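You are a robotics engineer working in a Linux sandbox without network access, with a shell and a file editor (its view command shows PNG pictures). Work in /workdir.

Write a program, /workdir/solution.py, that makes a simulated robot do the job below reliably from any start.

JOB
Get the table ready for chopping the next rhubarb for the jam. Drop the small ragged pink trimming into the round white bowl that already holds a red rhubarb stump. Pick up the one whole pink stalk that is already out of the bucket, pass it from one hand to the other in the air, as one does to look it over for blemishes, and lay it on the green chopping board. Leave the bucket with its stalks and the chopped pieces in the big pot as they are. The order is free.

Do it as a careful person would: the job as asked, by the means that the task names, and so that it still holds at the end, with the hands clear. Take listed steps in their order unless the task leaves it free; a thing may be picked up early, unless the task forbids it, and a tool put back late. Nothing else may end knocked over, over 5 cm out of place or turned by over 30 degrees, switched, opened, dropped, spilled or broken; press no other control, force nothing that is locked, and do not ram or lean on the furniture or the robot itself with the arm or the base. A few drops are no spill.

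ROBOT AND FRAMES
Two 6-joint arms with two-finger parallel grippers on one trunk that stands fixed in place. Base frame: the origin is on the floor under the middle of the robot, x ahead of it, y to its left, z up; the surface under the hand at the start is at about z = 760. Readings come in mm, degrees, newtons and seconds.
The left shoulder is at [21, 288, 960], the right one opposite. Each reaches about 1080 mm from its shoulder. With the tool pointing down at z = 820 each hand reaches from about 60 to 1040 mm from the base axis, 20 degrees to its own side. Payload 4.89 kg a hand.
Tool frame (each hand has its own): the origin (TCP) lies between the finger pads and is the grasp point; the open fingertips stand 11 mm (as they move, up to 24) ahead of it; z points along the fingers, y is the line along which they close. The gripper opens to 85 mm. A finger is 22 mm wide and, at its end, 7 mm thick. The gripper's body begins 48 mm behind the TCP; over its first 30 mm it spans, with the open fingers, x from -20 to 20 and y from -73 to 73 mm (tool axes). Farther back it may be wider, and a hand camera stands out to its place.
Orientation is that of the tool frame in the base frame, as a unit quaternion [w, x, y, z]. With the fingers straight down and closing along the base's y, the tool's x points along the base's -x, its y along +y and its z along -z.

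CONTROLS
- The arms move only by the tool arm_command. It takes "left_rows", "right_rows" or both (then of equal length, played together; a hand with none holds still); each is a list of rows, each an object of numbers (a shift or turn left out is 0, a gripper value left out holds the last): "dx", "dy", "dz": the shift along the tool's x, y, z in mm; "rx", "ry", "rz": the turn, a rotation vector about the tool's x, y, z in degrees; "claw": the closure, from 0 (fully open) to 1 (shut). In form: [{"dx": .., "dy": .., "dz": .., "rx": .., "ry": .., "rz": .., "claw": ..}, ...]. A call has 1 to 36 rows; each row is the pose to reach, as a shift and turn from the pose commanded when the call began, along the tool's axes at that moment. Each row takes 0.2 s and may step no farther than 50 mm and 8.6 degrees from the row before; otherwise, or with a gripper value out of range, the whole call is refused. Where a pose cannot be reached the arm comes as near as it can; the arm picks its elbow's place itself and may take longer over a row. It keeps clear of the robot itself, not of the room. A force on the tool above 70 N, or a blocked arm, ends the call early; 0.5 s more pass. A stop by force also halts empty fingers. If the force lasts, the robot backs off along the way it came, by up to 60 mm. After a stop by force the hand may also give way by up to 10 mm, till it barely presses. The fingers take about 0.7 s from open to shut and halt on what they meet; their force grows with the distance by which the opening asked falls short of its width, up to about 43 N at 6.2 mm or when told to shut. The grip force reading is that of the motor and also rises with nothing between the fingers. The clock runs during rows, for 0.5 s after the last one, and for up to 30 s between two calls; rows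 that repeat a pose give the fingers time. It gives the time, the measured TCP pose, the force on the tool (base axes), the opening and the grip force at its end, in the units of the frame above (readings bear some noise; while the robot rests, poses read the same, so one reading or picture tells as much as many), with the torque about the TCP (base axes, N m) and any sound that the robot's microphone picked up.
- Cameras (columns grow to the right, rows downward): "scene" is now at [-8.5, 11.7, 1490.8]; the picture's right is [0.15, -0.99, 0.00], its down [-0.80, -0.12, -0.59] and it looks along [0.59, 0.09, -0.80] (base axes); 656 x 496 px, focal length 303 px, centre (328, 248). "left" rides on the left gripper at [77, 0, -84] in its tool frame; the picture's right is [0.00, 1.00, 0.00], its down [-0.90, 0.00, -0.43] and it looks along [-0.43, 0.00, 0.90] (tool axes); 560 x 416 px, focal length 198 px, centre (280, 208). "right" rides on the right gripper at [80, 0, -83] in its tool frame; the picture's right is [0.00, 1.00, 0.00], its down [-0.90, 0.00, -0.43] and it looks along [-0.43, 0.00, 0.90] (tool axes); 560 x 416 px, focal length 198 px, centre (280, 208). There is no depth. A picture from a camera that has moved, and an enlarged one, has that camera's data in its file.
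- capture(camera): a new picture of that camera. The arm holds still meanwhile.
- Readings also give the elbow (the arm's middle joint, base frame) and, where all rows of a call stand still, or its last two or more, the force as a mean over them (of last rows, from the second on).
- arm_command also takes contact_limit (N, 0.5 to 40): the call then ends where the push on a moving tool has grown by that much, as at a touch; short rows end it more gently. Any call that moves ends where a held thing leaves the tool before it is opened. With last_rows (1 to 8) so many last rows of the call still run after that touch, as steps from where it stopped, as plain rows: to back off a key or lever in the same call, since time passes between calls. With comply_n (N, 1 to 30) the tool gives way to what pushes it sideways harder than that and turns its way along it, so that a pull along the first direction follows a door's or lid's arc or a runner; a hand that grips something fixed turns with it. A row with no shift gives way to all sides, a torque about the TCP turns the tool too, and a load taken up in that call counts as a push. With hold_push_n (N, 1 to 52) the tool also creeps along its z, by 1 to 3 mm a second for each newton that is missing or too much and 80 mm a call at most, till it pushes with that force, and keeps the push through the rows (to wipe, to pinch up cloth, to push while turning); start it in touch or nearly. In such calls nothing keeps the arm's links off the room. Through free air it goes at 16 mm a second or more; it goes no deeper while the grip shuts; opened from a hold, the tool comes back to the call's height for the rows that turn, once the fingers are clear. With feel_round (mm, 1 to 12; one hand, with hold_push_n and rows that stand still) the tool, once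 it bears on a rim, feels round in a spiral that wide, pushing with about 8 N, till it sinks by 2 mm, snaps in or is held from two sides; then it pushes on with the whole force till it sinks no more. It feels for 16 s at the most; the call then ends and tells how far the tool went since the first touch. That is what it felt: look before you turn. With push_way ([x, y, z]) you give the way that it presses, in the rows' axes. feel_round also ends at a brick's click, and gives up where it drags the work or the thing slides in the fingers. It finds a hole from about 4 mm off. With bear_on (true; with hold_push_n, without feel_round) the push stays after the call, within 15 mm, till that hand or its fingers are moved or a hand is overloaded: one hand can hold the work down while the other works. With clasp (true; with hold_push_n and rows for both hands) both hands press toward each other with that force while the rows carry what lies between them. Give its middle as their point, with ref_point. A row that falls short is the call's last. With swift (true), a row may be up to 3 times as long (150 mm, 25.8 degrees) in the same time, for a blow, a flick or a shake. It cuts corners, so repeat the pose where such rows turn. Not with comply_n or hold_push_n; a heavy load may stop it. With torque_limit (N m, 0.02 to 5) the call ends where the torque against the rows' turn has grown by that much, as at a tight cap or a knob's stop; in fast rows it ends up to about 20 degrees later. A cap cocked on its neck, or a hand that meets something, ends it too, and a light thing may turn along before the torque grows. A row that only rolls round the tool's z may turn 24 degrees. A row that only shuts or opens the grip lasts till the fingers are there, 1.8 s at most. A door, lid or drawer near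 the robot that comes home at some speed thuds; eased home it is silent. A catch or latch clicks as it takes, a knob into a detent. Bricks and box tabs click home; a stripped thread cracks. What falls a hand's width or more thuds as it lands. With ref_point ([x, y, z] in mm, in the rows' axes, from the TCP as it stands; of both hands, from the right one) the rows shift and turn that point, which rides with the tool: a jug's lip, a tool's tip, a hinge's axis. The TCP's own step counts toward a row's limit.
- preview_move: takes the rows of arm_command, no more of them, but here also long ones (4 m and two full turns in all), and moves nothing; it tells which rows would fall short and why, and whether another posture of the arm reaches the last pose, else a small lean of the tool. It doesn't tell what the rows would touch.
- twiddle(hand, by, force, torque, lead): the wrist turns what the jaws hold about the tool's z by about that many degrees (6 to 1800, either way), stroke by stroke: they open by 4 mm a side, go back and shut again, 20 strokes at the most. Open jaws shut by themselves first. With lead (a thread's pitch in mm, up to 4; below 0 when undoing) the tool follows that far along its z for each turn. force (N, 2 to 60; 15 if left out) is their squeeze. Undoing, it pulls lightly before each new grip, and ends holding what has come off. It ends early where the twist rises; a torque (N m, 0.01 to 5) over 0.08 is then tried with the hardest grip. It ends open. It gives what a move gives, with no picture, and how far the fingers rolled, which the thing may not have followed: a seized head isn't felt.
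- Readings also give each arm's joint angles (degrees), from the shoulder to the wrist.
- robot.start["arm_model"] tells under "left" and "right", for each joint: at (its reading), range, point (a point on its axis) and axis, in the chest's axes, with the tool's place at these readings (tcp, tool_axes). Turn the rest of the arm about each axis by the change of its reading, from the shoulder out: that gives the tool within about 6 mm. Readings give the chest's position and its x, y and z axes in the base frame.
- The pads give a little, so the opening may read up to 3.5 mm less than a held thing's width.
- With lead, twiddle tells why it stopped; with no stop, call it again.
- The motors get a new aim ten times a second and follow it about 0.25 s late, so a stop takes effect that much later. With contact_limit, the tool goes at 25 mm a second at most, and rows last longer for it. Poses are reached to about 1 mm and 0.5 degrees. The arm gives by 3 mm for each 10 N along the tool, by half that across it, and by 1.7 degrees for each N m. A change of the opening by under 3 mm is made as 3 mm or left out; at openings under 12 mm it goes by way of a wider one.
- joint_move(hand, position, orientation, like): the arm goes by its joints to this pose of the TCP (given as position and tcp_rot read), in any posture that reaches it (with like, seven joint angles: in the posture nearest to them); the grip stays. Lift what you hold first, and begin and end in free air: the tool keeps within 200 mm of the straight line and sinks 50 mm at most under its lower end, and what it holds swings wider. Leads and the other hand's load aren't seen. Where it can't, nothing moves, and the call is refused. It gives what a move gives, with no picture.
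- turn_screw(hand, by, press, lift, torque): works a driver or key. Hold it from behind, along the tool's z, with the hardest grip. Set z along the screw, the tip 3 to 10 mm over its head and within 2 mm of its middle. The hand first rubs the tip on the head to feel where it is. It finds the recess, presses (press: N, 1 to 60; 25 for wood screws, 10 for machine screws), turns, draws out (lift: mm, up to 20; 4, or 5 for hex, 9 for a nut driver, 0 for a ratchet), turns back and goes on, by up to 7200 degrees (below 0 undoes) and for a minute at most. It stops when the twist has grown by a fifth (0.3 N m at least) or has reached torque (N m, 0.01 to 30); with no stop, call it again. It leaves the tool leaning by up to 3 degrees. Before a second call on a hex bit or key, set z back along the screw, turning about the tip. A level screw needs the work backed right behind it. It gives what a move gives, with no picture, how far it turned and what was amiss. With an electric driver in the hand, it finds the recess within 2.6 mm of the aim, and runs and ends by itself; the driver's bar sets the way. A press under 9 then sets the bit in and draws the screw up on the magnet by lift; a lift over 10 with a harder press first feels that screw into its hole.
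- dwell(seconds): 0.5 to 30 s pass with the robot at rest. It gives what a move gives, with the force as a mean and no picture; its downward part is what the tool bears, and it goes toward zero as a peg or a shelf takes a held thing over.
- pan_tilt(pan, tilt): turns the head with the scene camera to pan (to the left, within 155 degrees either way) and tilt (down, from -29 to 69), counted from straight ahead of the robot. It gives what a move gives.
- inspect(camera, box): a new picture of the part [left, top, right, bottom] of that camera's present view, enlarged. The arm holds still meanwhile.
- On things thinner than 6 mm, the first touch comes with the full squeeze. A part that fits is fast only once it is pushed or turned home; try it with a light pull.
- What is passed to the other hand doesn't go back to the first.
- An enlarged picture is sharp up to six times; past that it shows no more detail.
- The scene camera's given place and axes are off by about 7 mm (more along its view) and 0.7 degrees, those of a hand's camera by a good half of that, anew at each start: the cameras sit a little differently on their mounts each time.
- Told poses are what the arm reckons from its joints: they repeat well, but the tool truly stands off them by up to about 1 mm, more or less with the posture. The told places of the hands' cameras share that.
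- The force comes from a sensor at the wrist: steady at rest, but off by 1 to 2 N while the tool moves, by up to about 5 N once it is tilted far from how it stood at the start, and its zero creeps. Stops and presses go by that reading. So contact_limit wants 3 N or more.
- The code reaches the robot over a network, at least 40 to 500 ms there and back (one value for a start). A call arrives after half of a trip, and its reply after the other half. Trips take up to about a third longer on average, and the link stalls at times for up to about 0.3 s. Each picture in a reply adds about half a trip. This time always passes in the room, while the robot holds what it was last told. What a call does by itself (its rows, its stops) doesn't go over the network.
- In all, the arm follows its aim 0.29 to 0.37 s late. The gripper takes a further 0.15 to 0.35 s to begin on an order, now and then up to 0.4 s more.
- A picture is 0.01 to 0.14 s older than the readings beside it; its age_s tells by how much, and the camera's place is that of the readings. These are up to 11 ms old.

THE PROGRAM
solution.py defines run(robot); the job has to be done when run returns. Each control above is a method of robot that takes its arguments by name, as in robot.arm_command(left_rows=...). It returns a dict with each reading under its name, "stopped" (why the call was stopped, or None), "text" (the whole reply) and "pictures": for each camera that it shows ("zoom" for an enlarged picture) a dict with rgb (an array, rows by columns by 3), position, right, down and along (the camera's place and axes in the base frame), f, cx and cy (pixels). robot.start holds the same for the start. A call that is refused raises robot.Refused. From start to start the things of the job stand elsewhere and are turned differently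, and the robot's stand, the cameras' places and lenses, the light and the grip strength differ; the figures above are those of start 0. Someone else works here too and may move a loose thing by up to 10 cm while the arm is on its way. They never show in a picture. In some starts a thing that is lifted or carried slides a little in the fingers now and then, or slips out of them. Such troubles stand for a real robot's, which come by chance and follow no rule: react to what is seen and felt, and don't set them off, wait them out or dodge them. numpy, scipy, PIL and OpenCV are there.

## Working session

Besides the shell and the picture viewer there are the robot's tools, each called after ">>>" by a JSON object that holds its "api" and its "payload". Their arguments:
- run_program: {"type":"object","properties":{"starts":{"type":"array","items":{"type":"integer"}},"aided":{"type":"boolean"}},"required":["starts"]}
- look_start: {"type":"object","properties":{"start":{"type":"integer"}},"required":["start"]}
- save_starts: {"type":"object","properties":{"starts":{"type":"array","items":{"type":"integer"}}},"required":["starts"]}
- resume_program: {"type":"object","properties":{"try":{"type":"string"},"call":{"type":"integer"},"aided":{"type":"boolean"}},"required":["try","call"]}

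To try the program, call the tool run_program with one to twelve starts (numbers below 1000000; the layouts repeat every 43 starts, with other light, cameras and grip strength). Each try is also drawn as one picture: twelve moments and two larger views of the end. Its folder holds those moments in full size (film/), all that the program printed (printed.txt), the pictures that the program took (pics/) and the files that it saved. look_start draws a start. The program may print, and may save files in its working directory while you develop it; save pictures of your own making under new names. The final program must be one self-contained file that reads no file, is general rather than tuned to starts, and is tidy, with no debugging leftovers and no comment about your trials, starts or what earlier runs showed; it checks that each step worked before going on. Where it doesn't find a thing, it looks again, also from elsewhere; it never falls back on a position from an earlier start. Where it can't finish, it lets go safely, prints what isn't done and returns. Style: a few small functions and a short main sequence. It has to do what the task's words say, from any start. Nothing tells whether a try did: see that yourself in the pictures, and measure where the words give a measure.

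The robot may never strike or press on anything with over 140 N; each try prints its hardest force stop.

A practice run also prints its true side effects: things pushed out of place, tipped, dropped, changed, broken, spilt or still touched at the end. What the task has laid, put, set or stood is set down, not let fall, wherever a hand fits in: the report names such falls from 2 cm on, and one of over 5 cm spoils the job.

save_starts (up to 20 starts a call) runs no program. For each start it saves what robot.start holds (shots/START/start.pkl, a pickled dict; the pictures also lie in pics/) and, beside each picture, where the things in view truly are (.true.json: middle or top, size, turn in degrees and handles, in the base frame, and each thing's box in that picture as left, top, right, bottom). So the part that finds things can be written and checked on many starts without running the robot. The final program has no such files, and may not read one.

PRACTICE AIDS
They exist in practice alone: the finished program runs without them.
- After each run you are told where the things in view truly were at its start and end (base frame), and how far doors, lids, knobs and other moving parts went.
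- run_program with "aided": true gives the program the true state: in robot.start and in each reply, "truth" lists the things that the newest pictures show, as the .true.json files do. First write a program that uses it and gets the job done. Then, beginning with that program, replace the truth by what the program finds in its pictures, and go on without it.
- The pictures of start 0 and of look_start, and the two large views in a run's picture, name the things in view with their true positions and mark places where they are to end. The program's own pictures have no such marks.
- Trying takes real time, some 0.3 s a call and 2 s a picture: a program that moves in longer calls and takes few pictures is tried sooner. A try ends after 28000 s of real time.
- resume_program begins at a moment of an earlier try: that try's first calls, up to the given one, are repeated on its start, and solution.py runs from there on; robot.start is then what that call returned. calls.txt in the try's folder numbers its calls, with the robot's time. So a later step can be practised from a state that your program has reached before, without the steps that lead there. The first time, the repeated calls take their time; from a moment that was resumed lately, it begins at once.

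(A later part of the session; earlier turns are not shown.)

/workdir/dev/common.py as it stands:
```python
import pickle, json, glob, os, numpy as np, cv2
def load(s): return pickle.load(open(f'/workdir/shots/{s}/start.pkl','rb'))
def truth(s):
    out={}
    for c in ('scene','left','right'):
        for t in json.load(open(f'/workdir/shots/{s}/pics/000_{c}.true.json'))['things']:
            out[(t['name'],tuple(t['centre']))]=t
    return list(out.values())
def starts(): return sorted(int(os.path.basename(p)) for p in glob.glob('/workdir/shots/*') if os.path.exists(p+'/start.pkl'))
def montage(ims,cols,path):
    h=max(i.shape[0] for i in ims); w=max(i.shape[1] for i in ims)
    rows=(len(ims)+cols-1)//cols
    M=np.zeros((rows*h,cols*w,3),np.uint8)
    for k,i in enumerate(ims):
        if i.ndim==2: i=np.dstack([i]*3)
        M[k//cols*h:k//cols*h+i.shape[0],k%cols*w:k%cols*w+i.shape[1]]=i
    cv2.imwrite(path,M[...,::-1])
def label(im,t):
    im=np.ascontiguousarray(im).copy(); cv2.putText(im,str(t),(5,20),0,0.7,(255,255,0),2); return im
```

View /workdir/v/m2.png

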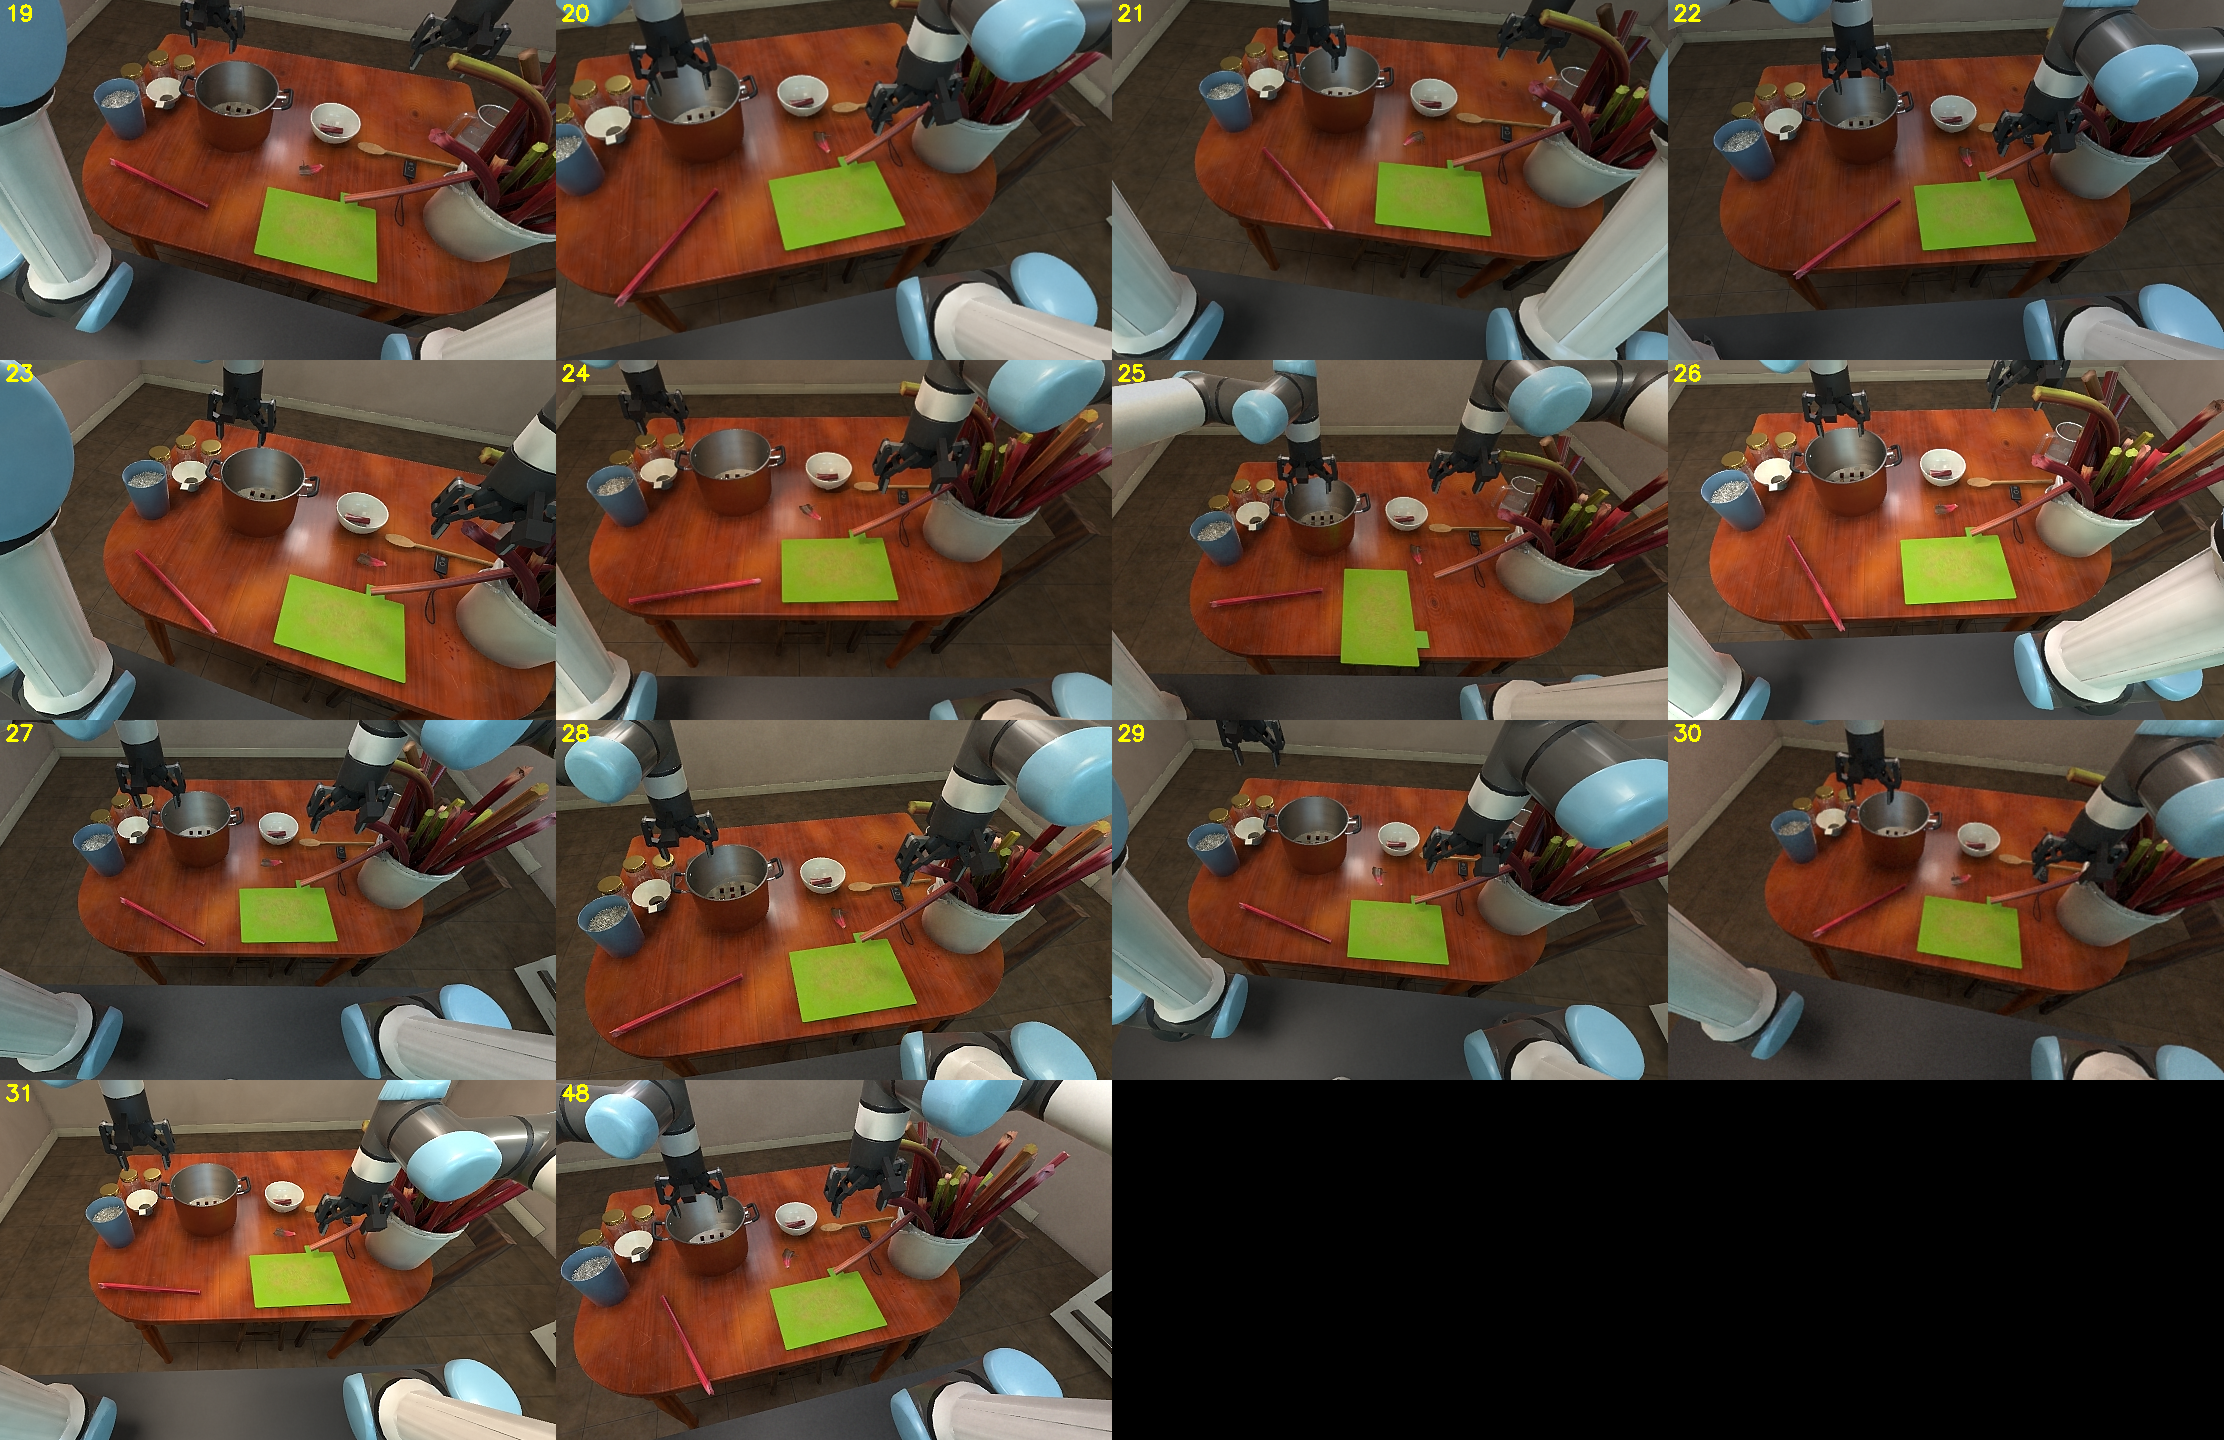

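```bash
cd /workdir/dev; python3 -c "
from common import *
S=[0,1,3,4,7,10,14,21,25,26,19,11]
montage([label(load(s)['pictures']['right']['rgb'],s) for s in S],4,f'../v/m3.png')
import collections
D=collections.defaultdict(list)
for s in starts():
    T=truth(s); b=[t for t in T if t['name']=='scrap bowl'][0]['centre']
    off=np.array(b)-[710,-130,794]
    for t in T:
        if t['name'] in('rhubarb piece','chopping board','rhubarb trimming') or (t['name']=='rhubarb stalk' and t['centre'][2]<820): continue
        D[(t['name'],str(t.get('size')))].append((list((np.array(t['centre'])-off).astype(int).tolist()),t.get('yaw'),t.get('tilt'),t.get('foot_top_z')))
for k,v in D.items(): print(k,len(v),v[0],np.ptp([x[0] for x in v],axis=0))
"
```

```text
('scrap bowl', '[150.0, 148.0, 68.0]') 32 ([710, -130, 794], 90.0, 0, [760.0, 828.0]) [0 0 0]
('rhubarb stalk', '[593.0, 27.0, 125.0]') 31 ([481, -423, 1023], 97.0, 50, [755.0, 1292.0]) [0 0 0]
('rhubarb stalk', '[395.0, 33.0, 34.0]') 31 ([496, -402, 959], 40.0, 94, [761.0, 1158.0]) [0 0 0]
('stock pot', '[339.0, 233.0, 160.0]') 23 ([663, 174, 840], 94.0, 0, [760.0, 920.0]) [0 0 0]
('rhubarb stalk', '[449.0, 35.0, 56.0]') 14 ([527, -448, 959], -9.0, 58, [753.0, 1165.0]) [0 0 0]
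('rhubarb stalk', '[489.0, 36.0, 73.0]') 9 ([540, -470, 988], 88.0, 62, [754.0, 1222.0]) [0 0 0]
('rhubarb stalk', '[472.0, 41.0, 87.0]') 31 ([402, -387, 962], 91.0, 53, [749.0, 1175.0]) [0 0 0]
('rhubarb stalk', '[289.0, 29.0, 36.0]') 8 ([539, -429, 907], 7.0, 81, [761.0, 1053.0]) [0 0 0]
('rhubarb stalk', '[419.0, 30.0, 236.0]') 29 ([461, -389, 902], 95.0, 9, [756.0, 1049.0]) [0 1 0]
('rhubarb stalk', '[507.0, 29.0, 36.0]') 22 ([388, -470, 1001], 152.0, 109, [755.0, 1246.0]) [1 0 0]
('rhubarb stalk', '[432.0, 25.0, 37.0]') 22 ([377, -461, 967], 109.0, 94, [758.0, 1176.0]) [0 0 0]
('rhubarb stalk', '[487.0, 31.0, 43.0]') 24 ([439, -476, 996], 163.0, 106, [756.0, 1236.0]) [1 0 0]
('rhubarb stalk', '[302.0, 27.0, 38.0]') 18 ([427, -436, 901], 58.0, 113, [754.0, 1048.0]) [0 0 0]
('rhubarb stalk', '[412.0, 25.0, 32.0]') 11 ([400, -502, 969], -155.0, 88, [762.0, 1175.0]) [0 0 0]
('rhubarb stalk', '[471.0, 29.0, 41.0]') 8 ([379, -516, 991], 134.0, 76, [759.0, 1224.0]) [0 0 0]
('rhubarb stalk', '[444.0, 23.0, 28.0]') 12 ([421, -496, 961], 115.0, 76, [758.0, 1163.0]) [0 0 0]
('rhubarb stalk', '[320.0, 40.0, 47.0]') 5 ([518, -457, 897], 1.0, 65, [749.0, 1045.0]) [1 1 0]
('rhubarb stalk', '[367.0, 32.0, 35.0]') 6 ([565, -484, 933], -31.0, 69, [757.0, 1110.0]) [0 0 0]
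('rhubarb stalk', '[392.0, 25.0, 37.0]') 6 ([471, -473, 934], 119.0, 116, [752.0, 1117.0]) [1 1 0]
('rhubarb stalk', '[356.0, 29.0, 30.0]') 5 ([497, -465, 913], -7.0, 101, [756.0, 1071.0]) [0 0 0]
('rhubarb stalk', '[434.0, 32.0, 39.0]') 6 ([373, -515, 975], 180.0, 82, [759.0, 1191.0]) [0 0 0]
('bucket handle', 'None') 2 ([542, -479, 885], None, None, None) [0 0 0]
('rhubarb stalk', '[188.0, 56.0, 225.0]') 1 ([565, -490, 874], -22.0, 4, [758.0, 990.0]) [0 0 0]
('sugar tub', '[126.0, 123.0, 145.0]') 1 ([560, 500, 833], 50.0, 0, [760.0, 905.0]) [0 0 0]
('jam funnel', '[145.0, 117.0, 65.0]') 1 ([690, 423, 793], -170.0, 0, [760.0, 825.0]) [0 0 0]
```

View /workdir/v/m3.png

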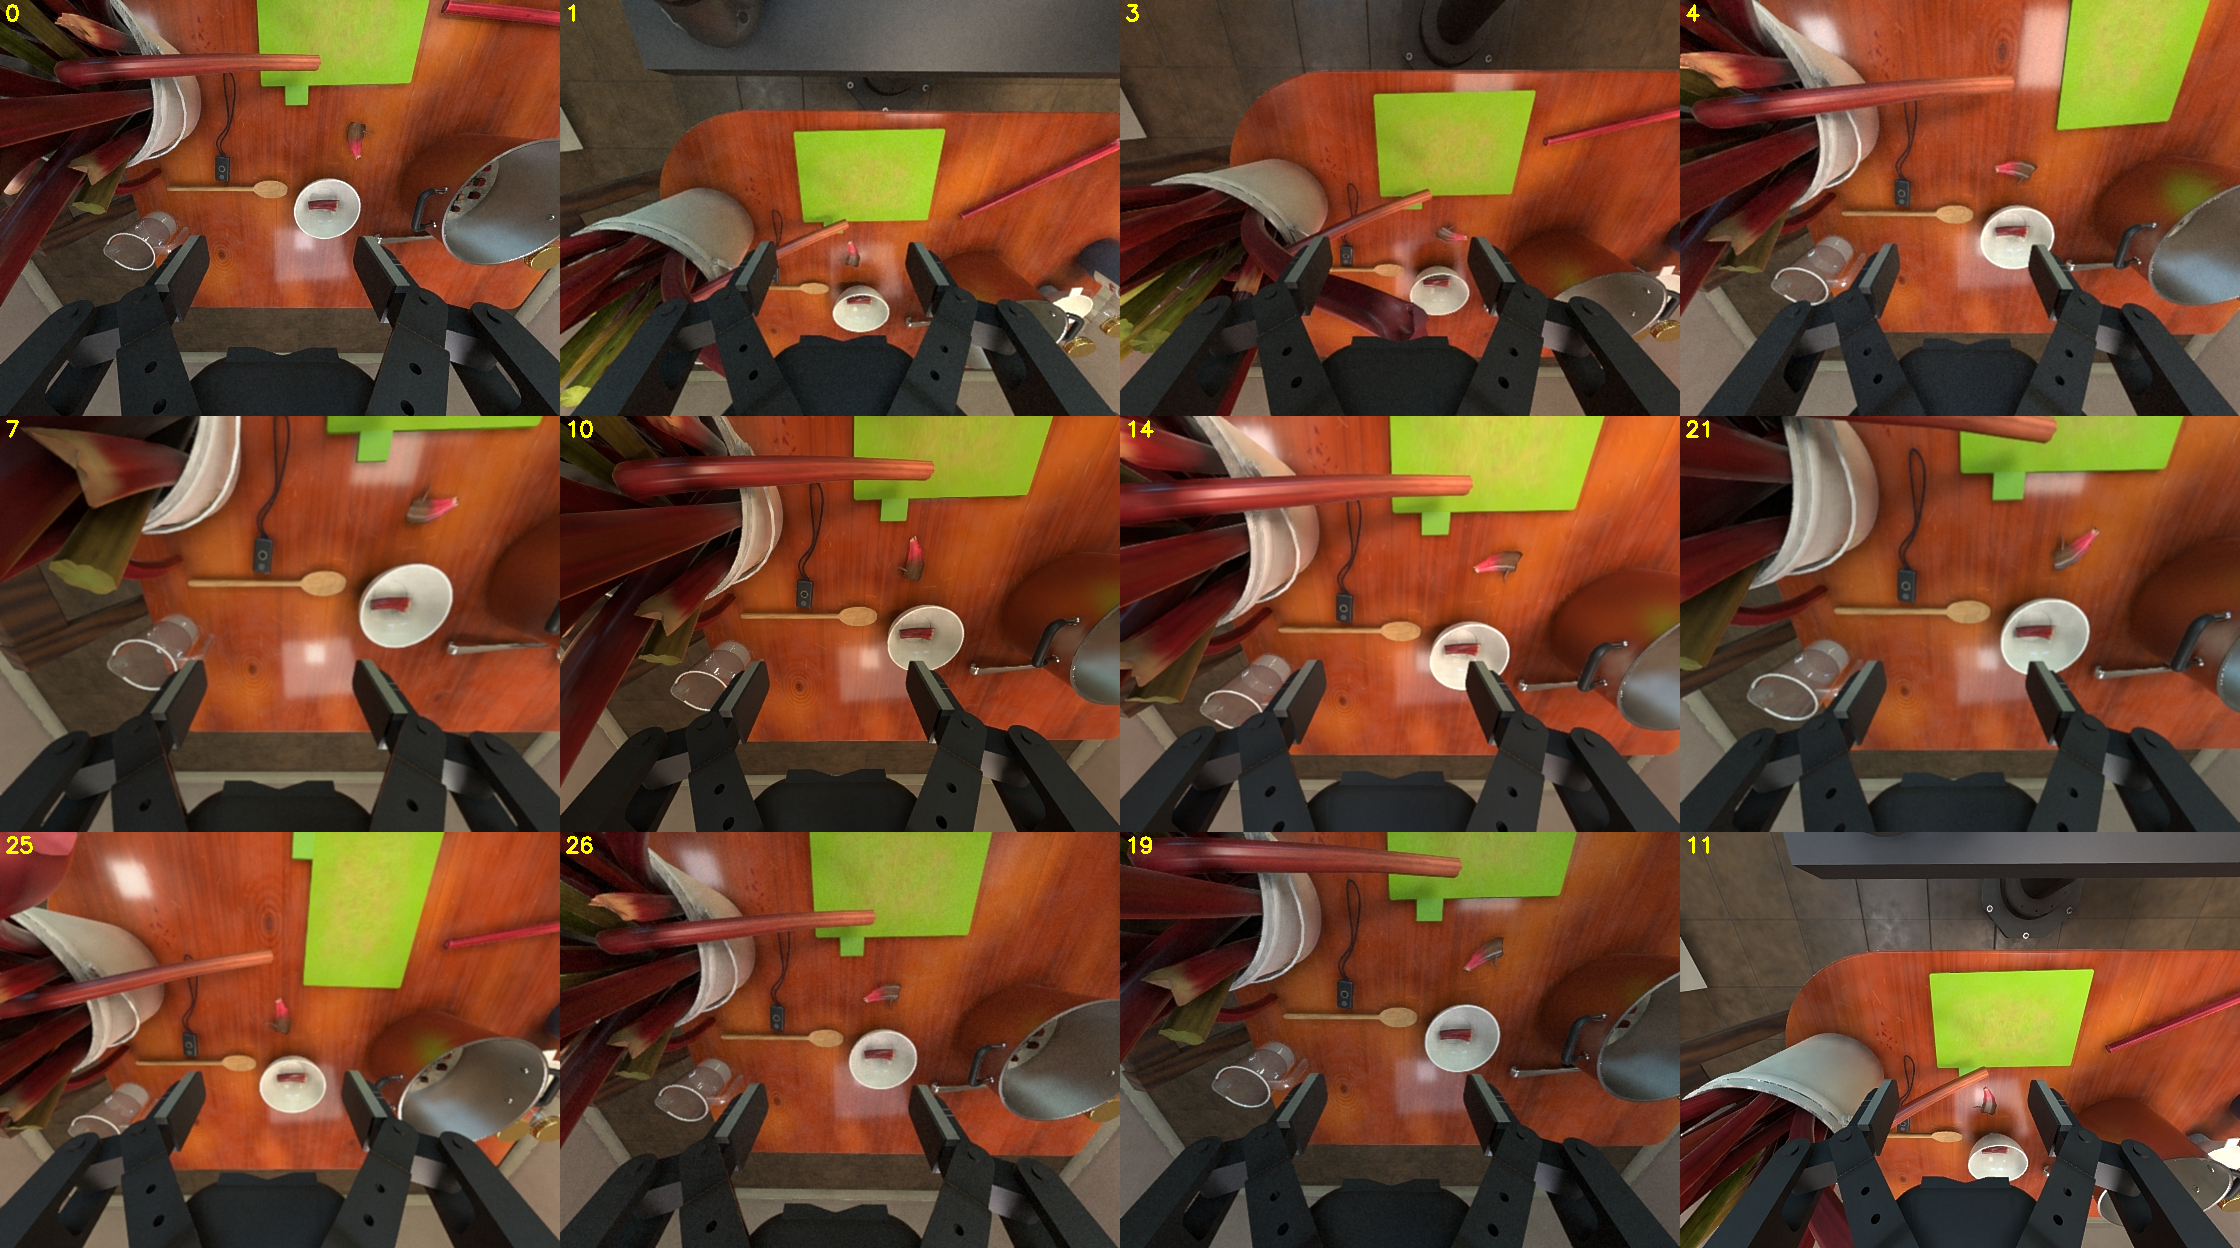

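```bash
cd /workdir/dev; cat >> common.py <<'E'
def ray(p,u,v):
    d=np.array(p['along'])+np.array(p['right'])*(u-p['cx'])/p['f']+np.array(p['down'])*(v-p['cy'])/p['f']
    return np.array(p['position']),d/np.linalg.norm(d)
def tri(rays):
    A=sum(np.eye(3)-np.outer(d,d) for o,d in rays); b=sum((np.eye(3)-np.outer(d,d))@o for o,d in rays)
    x=np.linalg.solve(A,b); return x,[round(float(np.linalg.norm(np.cross(x-o,d))),1) for o,d in rays]
def offset(s):
    return np.array([t for t in truth(s) if t['name']=='scrap bowl'][0]['centre'])-[710,-130,794]
E
python3 -c "
from common import *
def R(s,c,u,v):
    o,d=ray(load(s)['pictures'][c],u,v); return o-offset(s),d
print('droop',tri([R(0,'scene',427,277),R(0,'right',319,63),R(3,'right',310,195),R(14,'scene',455,291),R(0,'left',68,94)]))
print('droop top',tri([R(0,'right',60,72),R(10,'right',57,60),R(4,'right',15,112),R(26,'right',40,108)]))
print('purple',tri([R(0,'scene',503,211),R(3,'right',290,325),R(14,'scene',549,222),R(10,'scene',417,176)]))
print('green',tri([R(0,'scene',510,141),R(14,'scene',559,152),R(10,'scene',408,118),R(11,'scene',508,120),R(12,'scene',478,100),R(15,'scene',517,141),R(1,'scene',530,106)]))
for s in starts():
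    st=load(s); print(s,np.round(np.array(st['right_position'])-offset(s)),np.round(np.array(st['left_position'])-offset(s)),st['right_tcp_rot'],st['left_tcp_rot'],st['pictures']['left']['f'],st['pictures']['right']['f'],st['pictures']['scene']['f'])
"
```

```text
droop (array([ 430.47415474, -172.31875389,  817.44387646]), [8.2, 8.4, 3.1, 6.2, 9.4])
droop top (array([ 474.7710458 , -455.73505257,  994.0948756 ]), [11.2, 5.9, 11.3, 2.6])
purple (array([ 398.92972399, -227.02662277, 1110.71682144]), [7.9, 1.3, 5.2, 10.1])
green (array([ 388.43122102, -172.70526343, 1250.06900622]), [7.6, 12.8, 2.4, 6.2, 5.9, 5.1, 10.1])
0 [ 582. -235. 1147.] [ 543.  138. 1068.] [0.0, 0.0, 1.0, 0.0] [0.0, 0.001, 1.0, 0.0] 197.8 197.8 302.9
1 [ 306. -188. 1090.] [ 546.  176. 1088.] [0.0, 0.0, 1.0, 0.0] [-0.001, -0.001, 1.0, 0.0] 197.8 197.8 246.2
2 [ 311. -186. 1115.] [ 452.  147. 1110.] [0.0, 0.0, 1.0, 0.0] [0.0, 0.0, 1.0, -0.001] 197.8 197.8 257.2
3 [ 364. -231. 1099.] [ 487.  160. 1079.] [0.001, -0.001, 1.0, 0.001] [0.0, 0.0, 1.0, 0.0] 197.8 197.8 311.4
4 [ 558. -244. 1076.] [ 526.  269. 1141.] [0.0, 0.0, 1.0, 0.0] [0.0, 0.0, 1.0, 0.0] 197.8 197.8 273.7
6 [ 305. -141. 1046.] [ 473.  130. 1112.] [0.0, 0.001, 1.0, 0.0] [0.0, 0.0, 1.0, 0.0] 197.8 197.8 249.6
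7 [ 660. -342. 1061.] [ 578.  181. 1054.] [0.0, 0.0, 1.0, 0.0] [0.001, 0.001, 1.0, 0.0] 197.8 197.8 314.3
8 [ 297. -159. 1077.] [ 449.  210. 1102.] [0.001, 0.0, 1.0, 0.0] [0.0, 0.0, 1.0, 0.0] 197.8 197.8 322.3
9 [ 310. -189. 1088.] [ 447.  176. 1107.] [0.0, 0.0, 1.0, 0.0] [0.001, 0.0, 1.0, -0.001] 197.8 197.8 304.4
10 [ 587. -302. 1082.] [ 556.  120. 1085.] [0.0, 0.0, 1.0, 0.0] [0.0, 0.0, 1.0, 0.0] 197.8 197.8 296.7
11 [ 300. -219. 1052.] [ 423.  126. 1116.] [-0.001, -0.002, 1.0, 0.001] [0.0, 0.0, 1.0, 0.0] 197.8 197.8 274.2
12 [ 288. -192. 1047.] [ 493.  136. 1110.] [0.0, 0.001, 1.0, 0.0] [-0.001, -0.002, 1.0, -0.001] 197.8 197.8 325.7
13 [ 483. -172. 1082.] [ 571.  246. 1125.] [-0.001, 0.0, 1.0, 0.0] [0.0, 0.0, 1.0, 0.0] 197.8 197.8 325.2
14 [ 565. -265. 1055.] [ 590.  280. 1076.] [0.0, -0.001, 1.0, 0.0] [0.0, 0.001, 1.0, 0.0] 197.8 197.8 320.2
15 [ 326. -188. 1104.] [ 510.  132. 1064.] [0.0, 0.0, 1.0, 0.0] [0.0, 0.0, 1.0, -0.001] 197.8 197.8 289.1
16 [ 327. -207. 1125.] [ 442.  143. 1048.] [0.0, 0.0, 1.0, 0.0] [0.0, 0.0, 1.0, 0.0] 197.8 197.8 269.9
17 [ 295. -127. 1091.] [ 498.  169. 1105.] [0.0, 0.0, 1.0, 0.001] [-0.001, 0.0, 1.0, 0.0] 197.8 197.8 263.5
18 [ 347. -159. 1048.] [ 526.  189. 1103.] [0.001, 0.0, 1.0, 0.0] [0.0, 0.0, 1.0, 0.0] 197.8 197.8 300.0
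19 [ 612. -260. 1103.] [ 621.  225. 1060.] [0.0, 0.001, 1.0, -0.001] [0.0, 0.0, 1.0, 0.0] 197.8 197.8 296.9
20 [ 314. -203. 1065.] [ 506.  172. 1056.] [0.001, -0.001, 1.0, 0.001] [0.0, -0.001, 1.0, 0.0] 197.8 197.8 336.5
21 [ 614. -280. 1040.] [ 489.  207. 1052.] [0.0, 0.0, 1.0, -0.001] [0.0, -0.001, 1.0, 0.0] 197.8 197.8 298.4
22 [ 333. -178. 1043.] [ 509.  146. 1075.] [0.0, 0.001, 1.0, 0.001] [0.0, 0.0, 1.0, 0.0] 197.8 197.8 300.4
23 [ 368. -224. 1120.] [ 551.  209. 1090.] [0.0, 0.0, 1.0, 0.0] [0.001, 0.0, 1.0, -0.001] 197.8 197.8 313.0
24 [ 321. -218. 1096.] [ 578.  312. 1049.] [0.001, 0.0, 1.0, 0.001] [0.0, 0.0, 1.0, 0.0] 197.8 197.8 312.4
25 [ 495. -163. 1101.] [ 554.  184. 1051.] [0.0, 0.0, 1.0, 0.0] [0.0, 0.0, 1.0, 0.0] 197.8 197.8 268.9
26 [ 557. -226. 1124.] [ 588.  162. 1047.] [-0.001, -0.001, 1.0, -0.001] [0.002, 0.001, 1.0, 0.0] 197.8 197.8 284.5
27 [ 370. -172. 1112.] [ 480.  232. 1088.] [0.0, 0.0, 1.0, 0.0] [0.0, 0.0, 1.0, 0.0] 197.8 197.8 248.1
28 [ 350. -220. 1130.] [ 544.  234. 1083.] [0.0, 0.0, 1.0, -0.001] [0.0, 0.0, 1.0, 0.0] 197.8 197.8 296.4
29 [ 342. -184. 1087.] [ 610.  282. 1132.] [0.0, 0.001, 1.0, 0.001] [0.0, 0.0, 1.0, 0.0] 197.8 197.8 252.6
30 [ 353. -251. 1054.] [ 478.  188. 1095.] [-0.001, 0.001, 1.0, 0.0] [-0.001, 0.0, 1.0, 0.0] 197.8 197.8 259.8
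31 [ 294. -164. 1061.] [ 432.  279. 1147.] [0.0, 0.0, 1.0, 0.0] [0.001, 0.0, 1.0, 0.0] 197.8 197.8 260.5
48 [ 352. -152. 1132.] [ 506.  167. 1065.] [0.0, 0.0, 1.0, 0.0] [-0.001, 0.0, 1.0, 0.0] 197.8 197.8 279.9
```

```bash
cd /workdir; cat > dev/lib0.py <<'E'
import numpy as np, pickle, time
from scipy.spatial.transform import Rotation as Rot
DOWN=Rot.from_quat([0,1,0,0])
def down(yaw=0,tilt=(0,0,0)): return Rot.from_rotvec(tilt,degrees=True)*Rot.from_euler('z',yaw,degrees=True)*DOWN
class Bot:
    def __init__(s,robot): s.r=robot; s.last=robot.start; s.pics=[]
    def pose(s,h):
        w,x,y,z=s.last[h+'_tcp_rot']; return np.array(s.last[h+'_position'],float),Rot.from_quat([x,y,z,w])
    def move(s,h,p=None,R=None,claw=None,step=40,hold=0,**kw):
        p0,R0=s.pose(h); p=p0 if p is None else np.array(p,float); R=R0 if R is None else R
        d=R0.inv().apply(p-p0); r=(R0.inv()*R).as_rotvec(degrees=True)
        n=int(max(np.linalg.norm(d)/step,np.linalg.norm(r)/8))+1
        rows=[dict(zip(('dx','dy','dz','rx','ry','rz'),map(float,np.r_[d,r]*min(k,n)/n))) for k in range(1,n+1+hold)]
        if claw is not None: rows[0]['claw']=claw
        t=time.time()
        s.last=s.r.arm_command(**{h+'_rows':rows},**kw)
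        print(h,'->',p.round(),'got',s.last[h+'_position'],'stop',s.last['stopped'],'F',s.last[h+'_ft_force'],'T',s.last[h+'_wrist_torque'],'gap',s.last[h+'_finger_gap'],s.last[h+'_finger_force'],'q',s.last[h+'_joint angles'],'pics',list(s.last.get('pictures',{})),'t',s.last['clock'])
        return s.last
    def snap(s,c):
        r=s.r.capture(camera=c); s.pics.append((c,r['pictures'][c],{k:v for k,v in r.items() if k!='pictures'})); return r['pictures'][c]
    def zoom(s,c,box):
        r=s.r.inspect(camera=c,box=box); s.pics.append((c+'z',r['pictures']['zoom'],{k:v for k,v in r.items() if k!='pictures'})); return r['pictures']['zoom']
    def save(s): pickle.dump(s.pics,open('pics.pkl','wb'))
E
cat dev/lib0.py > solution.py; cat >> solution.py <<'E'
def run(robot):
    b=Bot(robot)
    r=b.move('left',[400,100,1250],down(90,(-40,0,0))); print(r['text']); b.snap('left')
    b.move('left',[250,20,1250],down(90,(-40,0,0))); b.snap('left')
    b.move('left',[250,20,1000],down(90,(-50,0,0))); b.snap('left')
    b.move('left',[420,20,1000],down(90,(-50,0,0))); b.snap('left')
    b.move('left',[420,20,880],down(90,(-30,0,0))); b.snap('left')
    b.move('left',[450,50,1050],down(90,(-50,0,0)))
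    b.move('left',[700,20,1050],down(90,(-50,0,0))); b.snap('left')
    b.move('left',[700,20,1250],down(90,(-40,0,0))); b.snap('left')
    b.move('left',[566,0,1000],down(90)); b.snap('left')
    b.move('left',[566,-58,870],down(90)); b.snap('left')
    b.zoom('left',[200,100,360,260])
    b.move('left',[500,100,1100],down(0))
    b.move('left',[354,214,900],down(0)); b.snap('left')
    b.zoom('scene',[340,160,460,280])
    b.save()
E
```

```text
(no output)
```

>>> {"api": "run_program", "payload": {"starts": [0], "aided": true}}

```text
start 0: the program ran to its end; ended at 30 s after 24 calls; force stops 0; side effects: none; picture: runs/003_start0/film.png
truly, at the start (base frame, mm): rhubarb trimming middle [566.0, -58.0, 765.0], turned -83.0 degrees; scrap bowl middle [710.0, -130.0, 794.0], turned 90.0 degrees; rhubarb stalk middle [354.0, 214.0, 769.0], turned 86.0 degrees; chopping board middle [374.0, -129.0, 764.0], turned 91.0 degrees; rhubarb stalk middle [481.0, -423.0, 1023.0], turned 97.0 degrees; rhubarb stalk middle [496.0, -402.0, 959.0], turned 40.0 degrees; stock pot middle [663.0, 174.0, 840.0], turned 94.0 degrees; rhubarb stalk middle [527.0, -448.0, 959.0], turned -9.0 degrees; rhubarb stalk middle [540.0, -470.0, 988.0], turned 88.0 degrees; rhubarb stalk middle [402.0, -387.0, 962.0], turned 91.0 degrees; rhubarb piece middle [628.0, 171.0, 775.0], turned 90.0 degrees; rhubarb piece middle [631.0, 136.0, 773.0], turned 90.0 degrees; rhubarb piece middle [633.0, 101.0, 773.0], turned 90.0 degrees; rhubarb stalk middle [539.0, -429.0, 907.0], turned 7.0 degrees; rhubarb piece middle [626.0, 206.0, 772.0], turned 90.0 degrees; rhubarb stalk middle [461.0, -389.0, 902.0], turned 95.0 degrees
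truly, at the end (base frame, mm): rhubarb trimming middle [566.0, -58.0, 765.0], turned -83.0 degrees; scrap bowl middle [710.0, -130.0, 794.0], turned 90.0 degrees; rhubarb stalk middle [354.0, 214.0, 769.0], turned 86.0 degrees; chopping board middle [374.0, -129.0, 764.0], turned 91.0 degrees; rhubarb stalk middle [481.0, -423.0, 1023.0], turned 97.0 degrees; rhubarb stalk middle [496.0, -402.0, 959.0], turned 40.0 degrees; rhubarb stalk middle [527.0, -448.0, 959.0], turned -9.0 degrees; rhubarb stalk middle [540.0, -470.0, 988.0], turned 88.0 degrees; rhubarb stalk middle [402.0, -387.0, 962.0], turned 91.0 degrees; rhubarb piece middle [623.0, 241.0, 772.0], turned 90.0 degrees; rhubarb stalk middle [539.0, -429.0, 907.0], turned 7.0 degrees; rhubarb stalk middle [461.0, -389.0, 902.0], turned 95.0 degrees; rhubarb stalk middle [438.0, -476.0, 996.0], turned 163.0 degrees; stock pot middle [663.0, 174.0, 840.0], turned 94.0 degrees; rhubarb stalk middle [565.0, -484.0, 933.0], turned -31.0 degrees; rhubarb piece middle [658.0, 243.0, 772.0], turned 90.0 degrees

left_elbow: [-73.9, 425.1, 1363.9]
right_position: [581.8, -235.1, 1147.2]
right_tcp_rot: [0.0, 0.0, 1.0, 0.0]
right_ft_force: [-0.1, -0.1, -0.2]
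right_wrist_torque: [0.03, -0.02, 0.01]
right_finger_gap: 85.2
right_finger_force: 0.1
right_joint angles: [5.5, 6.1, 0.0, 82.9, 89.0, 90.0, 5.5]
right_elbow: [104.0, -409.1, 1383.2]
left joints allow a turn about the tool's z of: [270.0, -70.0]
chest position: [-0.2, 0.1, 960.0]
chest axes: [[1.0, 0.0001, 0.0001], [-0.0001, 1.0, 0.0], [-0.0001, 0.0, 1.0]]
head pan, tilt: [8.6, 53.6]
left -> [ 250.   20. 1250.] got [250.1, 20.2, 1249.2] stop None F [-0.1, -1.2, -0.1] T [0.14, 0.02, 0.04] gap 85.2 0.0 q [26.6, -28.3, 0.0, 108.6, 101.0, 55.0, 123.1] pics [] t 5.6
left -> [ 250.   20. 1000.] got [248.6, 20.0, 1001.1] stop None F [0.0, -0.6, -0.1] T [0.05, 0.04, 0.03] gap 85.2 0.2 q [20.8, -20.5, 0.0, 148.1, 149.9, 44.3, 120.1] pics [] t 8.1
left -> [ 420.   20. 1000.] got [420.9, 20.7, 999.2] stop None F [-0.7, -1.4, -0.1] T [0.12, -0.04, 0.12] gap 85.2 0.1 q [12.0, 0.4, 0.0, 130.1, 144.2, 41.3, 108.4] pics [] t 10.2
left -> [420.  20. 880.] got [420.4, 20.3, 880.6] stop None F [-0.3, -0.2, -0.5] T [0.0, -0.03, 0.05] gap 85.2 0.1 q [20.7, 12.3, 0.0, 128.9, 153.1, 62.3, 113.7] pics [] t 12.0
left -> [ 450.   50. 1050.] got [450.2, 50.2, 1050.1] stop None F [-0.3, -1.1, -1.2] T [-0.02, 0.01, 0.08] gap 85.2 0.1 q [7.3, -4.0, 0.0, 123.4, 127.6, 40.6, 100.7] pics [] t 14.1
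left -> [ 700.   20. 1050.] got [700.5, 19.7, 1048.5] stop None F [-0.4, -0.6, -0.1] T [0.07, 0.01, 0.11] gap 85.2 0.0 q [7.1, 28.0, 0.0, 83.9, 119.9, 40.3, 100.9] pics [] t 16.4
left -> [ 700.   20. 1250.] got [699.2, 20.5, 1250.2] stop None F [-0.2, -0.5, -0.3] T [0.04, 0.01, 0.05] gap 85.2 0.0 q [9.6, 26.2, 0.0, 52.0, 86.3, 50.6, 102.6] pics [] t 18.7
left -> [ 566.    0. 1000.] got [565.9, 0.6, 1000.7] stop None F [-0.8, 0.3, -0.1] T [-0.03, -0.1, -0.01] gap 85.2 0.1 q [27.9, 23.2, 0.0, 82.8, 105.9, 90.0, 117.8] pics [] t 21.6
left -> [566. -58. 870.] got [566.0, -58.3, 869.8] stop None F [-0.2, -0.3, 0.8] T [0.04, -0.02, 0.0] gap 85.2 0.1 q [32.3, 35.1, 0.0, 84.8, 119.7, 90.0, 122.2] pics [] t 23.5
left -> [ 500.  100. 1100.] got [499.8, 100.2, 1099.1] stop None F [0.4, -0.2, -0.5] T [0.03, 0.04, -0.01] gap 85.2 0.1 q [21.8, 4.9, 0.0, 91.3, 96.3, 90.1, 21.8] pics [] t 27.3
left -> [354. 214. 900.] got [352.9, 213.8, 900.2] stop None F [0.1, -0.2, -0.1] T [0.03, 0.02, 0.0] gap 85.2 0.1 q [13.1, -11.1, 0.0, 138.0, 126.9, 89.9, 13.2] pics [] t 29.5
```

```bash
cd /workdir; ls -R runs/003_start0 | head -70; head -30 runs/003_start0/printed.txt; cat runs/003_start0/calls.txt | head -5; cd dev; python3 -c "
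from common import *
P=pickle.load(open(glob.glob('../runs/003_start0/**/pics.pkl',recursive=True)[0],'rb'))
montage([label(p[1]['rgb'],i) for i,p in enumerate(P)],4,'../v/a.png')
for p in P: print(p[0],p[1]['rgb'].shape,p[1]['f'],p[1]['cx'],p[1]['cy'])
"
```

```text
runs/003_start0:
calls.txt
film
film.png
pics
pics.pkl
printed.txt
solution.py

runs/003_start0/film:
00_0s.png
01_6s.png
02_6s.png
03_12s.png
04_12s.png
05_19s.png
06_19s.png
07_24s.png
08_24s.png
09_30s.png
10_30s.png
11_30s.png

runs/003_start0/pics:
000_left.json
000_left.png
000_right.json
000_right.png
000_scene.json
000_scene.png
002_left.json
002_left.png
005_left.json
005_left.png
007_left.json
007_left.png
009_left.json
009_left.png
012_left.json
012_left.png
015_left.json
015_left.png
018_left.json
018_left.png
020_left.json
020_left.png
022_left.json
022_left.png
023_zoom.json
023_zoom.png
028_left.json
028_left.png
029_zoom.json
029_zoom.png
left -> [ 400.  100. 1250.] got [400.3, 99.6, 1250.1] stop None F [-1.0, -0.9, -0.3] T [0.08, -0.06, 0.11] gap 85.2 0.0 q [5.0, -18.3, 0.0, 98.9, 84.8, 50.1, 96.5] pics [] t 3.4
clock: 3.4
left_position: [400.3, 99.6, 1250.1]
left_tcp_rot: [-0.242, -0.664, 0.665, -0.243]
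left_ft_force: [-1.0, -0.9, -0.3]
left_wrist_torque: [0.08, -0.06, 0.11]
left_finger_gap: 85.2
left_finger_force: 0.0
left_joint angles: [5.0, -18.3, 0.0, 98.9, 84.8, 50.1, 96.5]
left_elbow: [-73.9, 425.1, 1363.9]
right_position: [581.8, -235.1, 1147.2]
right_tcp_rot: [0.0, 0.0, 1.0, 0.0]
right_ft_force: [-0.1, -0.1, -0.2]
right_wrist_torque: [0.03, -0.02, 0.01]
right_finger_gap: 85.2
right_finger_force: 0.1
right_joint angles: [5.5, 6.1, 0.0, 82.9, 89.0, 90.0, 5.5]
right_elbow: [104.0, -409.1, 1383.2]
left joints allow a turn about the tool's z of: [270.0, -70.0]
chest position: [-0.2, 0.1, 960.0]
chest axes: [[1.0, 0.0001, 0.0001], [-0.0001, 1.0, 0.0], [-0.0001, 0.0, 1.0]]
head pan, tilt: [8.6, 53.6]
left -> [ 250.   20. 1250.] got [250.1, 20.2, 1249.2] stop None F [-0.1, -1.2, -0.1] T [0.14, 0.02, 0.04] gap 85.2 0.0 q [26.6, -28.3, 0.0, 108.6, 101.0, 55.0, 123.1] pics [] t 5.6
left -> [ 250.   20. 1000.] got [248.6, 20.0, 1001.1] stop None F [0.0, -0.6, -0.1] T [0.05, 0.04, 0.03] gap 85.2 0.2 q [20.8, -20.5, 0.0, 148.1, 149.9, 44.3, 120.1] pics [] t 8.1
left -> [ 420.   20. 1000.] got [420.9, 20.7, 999.2] stop None F [-0.7, -1.4, -0.1] T [0.12, -0.04, 0.12] gap 85.2 0.1 q [12.0, 0.4, 0.0, 130.1, 144.2, 41.3, 108.4] pics [] t 10.2
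left -> [420.  20. 880.] got [420.4, 20.3, 880.6] stop None F [-0.3, -0.2, -0.5] T [0.0, -0.03, 0.05] gap 85.2 0.1 q [20.7, 12.3, 0.0, 128.9, 153.1, 62.3, 113.7] pics [] t 12.0
left -> [ 450.   50. 1050.] got [450.2, 50.2, 1050.1] stop None F [-0.3, -1.1, -1.2] T [-0.02, 0.01, 0.08] gap 85.2 0.1 q [7.3, -4.0, 0.0, 123.4, 127.6, 40.6, 100.7] pics [] t 14.1
left -> [ 700.   20. 1050.] got [700.5, 19.7, 1048.5] stop None F [-0.4, -0.6, -0.1] T [0.07, 0.01, 0.11] gap 85.2 0.0 q [7.1, 28.0, 0.0, 83.9, 119.9, 40.3, 100.9] pics [] t 16.4
left -> [ 700.   20. 1250.] got [699.2, 20.5, 1250.2] stop None F [-0.2, -0.5, -0.3] T [0.04, 0.01, 0.05] gap 85.2 0.0 q [9.6, 26.2, 0.0, 52.0, 86.3, 50.6, 102.6] pics [] t 18.7
left -> [ 566.    0. 1000.] got [565.9, 0.6, 1000.7] stop None F [-0.8, 0.3, -0.1] T [-0.03, -0.1, -0.01] gap 85.2 0.1 q [27.9, 23.2, 0.0, 82.8, 105.9, 90.0, 117.8] pics [] t 21.6
1 3.4 s arm_command
2 3.6 s capture
3 5.6 s arm_command
4 5.8 s capture
5 8.1 s arm_command
left (416, 560, 3) 197.8 280.0 208.0
left (416, 560, 3) 197.8 280.0 208.0
left (416, 560, 3) 197.8 280.0 208.0
left (416, 560, 3) 197.8 280.0 208.0
left (416, 560, 3) 197.8 280.0 208.0
left (416, 560, 3) 197.8 280.0 208.0
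left (416, 560, 3) 197.8 280.0 208.0
left (416, 560, 3) 197.8 280.0 208.0
left (416, 560, 3) 197.8 280.0 208.0
leftz (416, 560, 3) 514.3 280.0 280.8
left (416, 560, 3) 197.8 280.0 208.0
scenez (496, 656, 3) 1251.9 30.4 363.7
```

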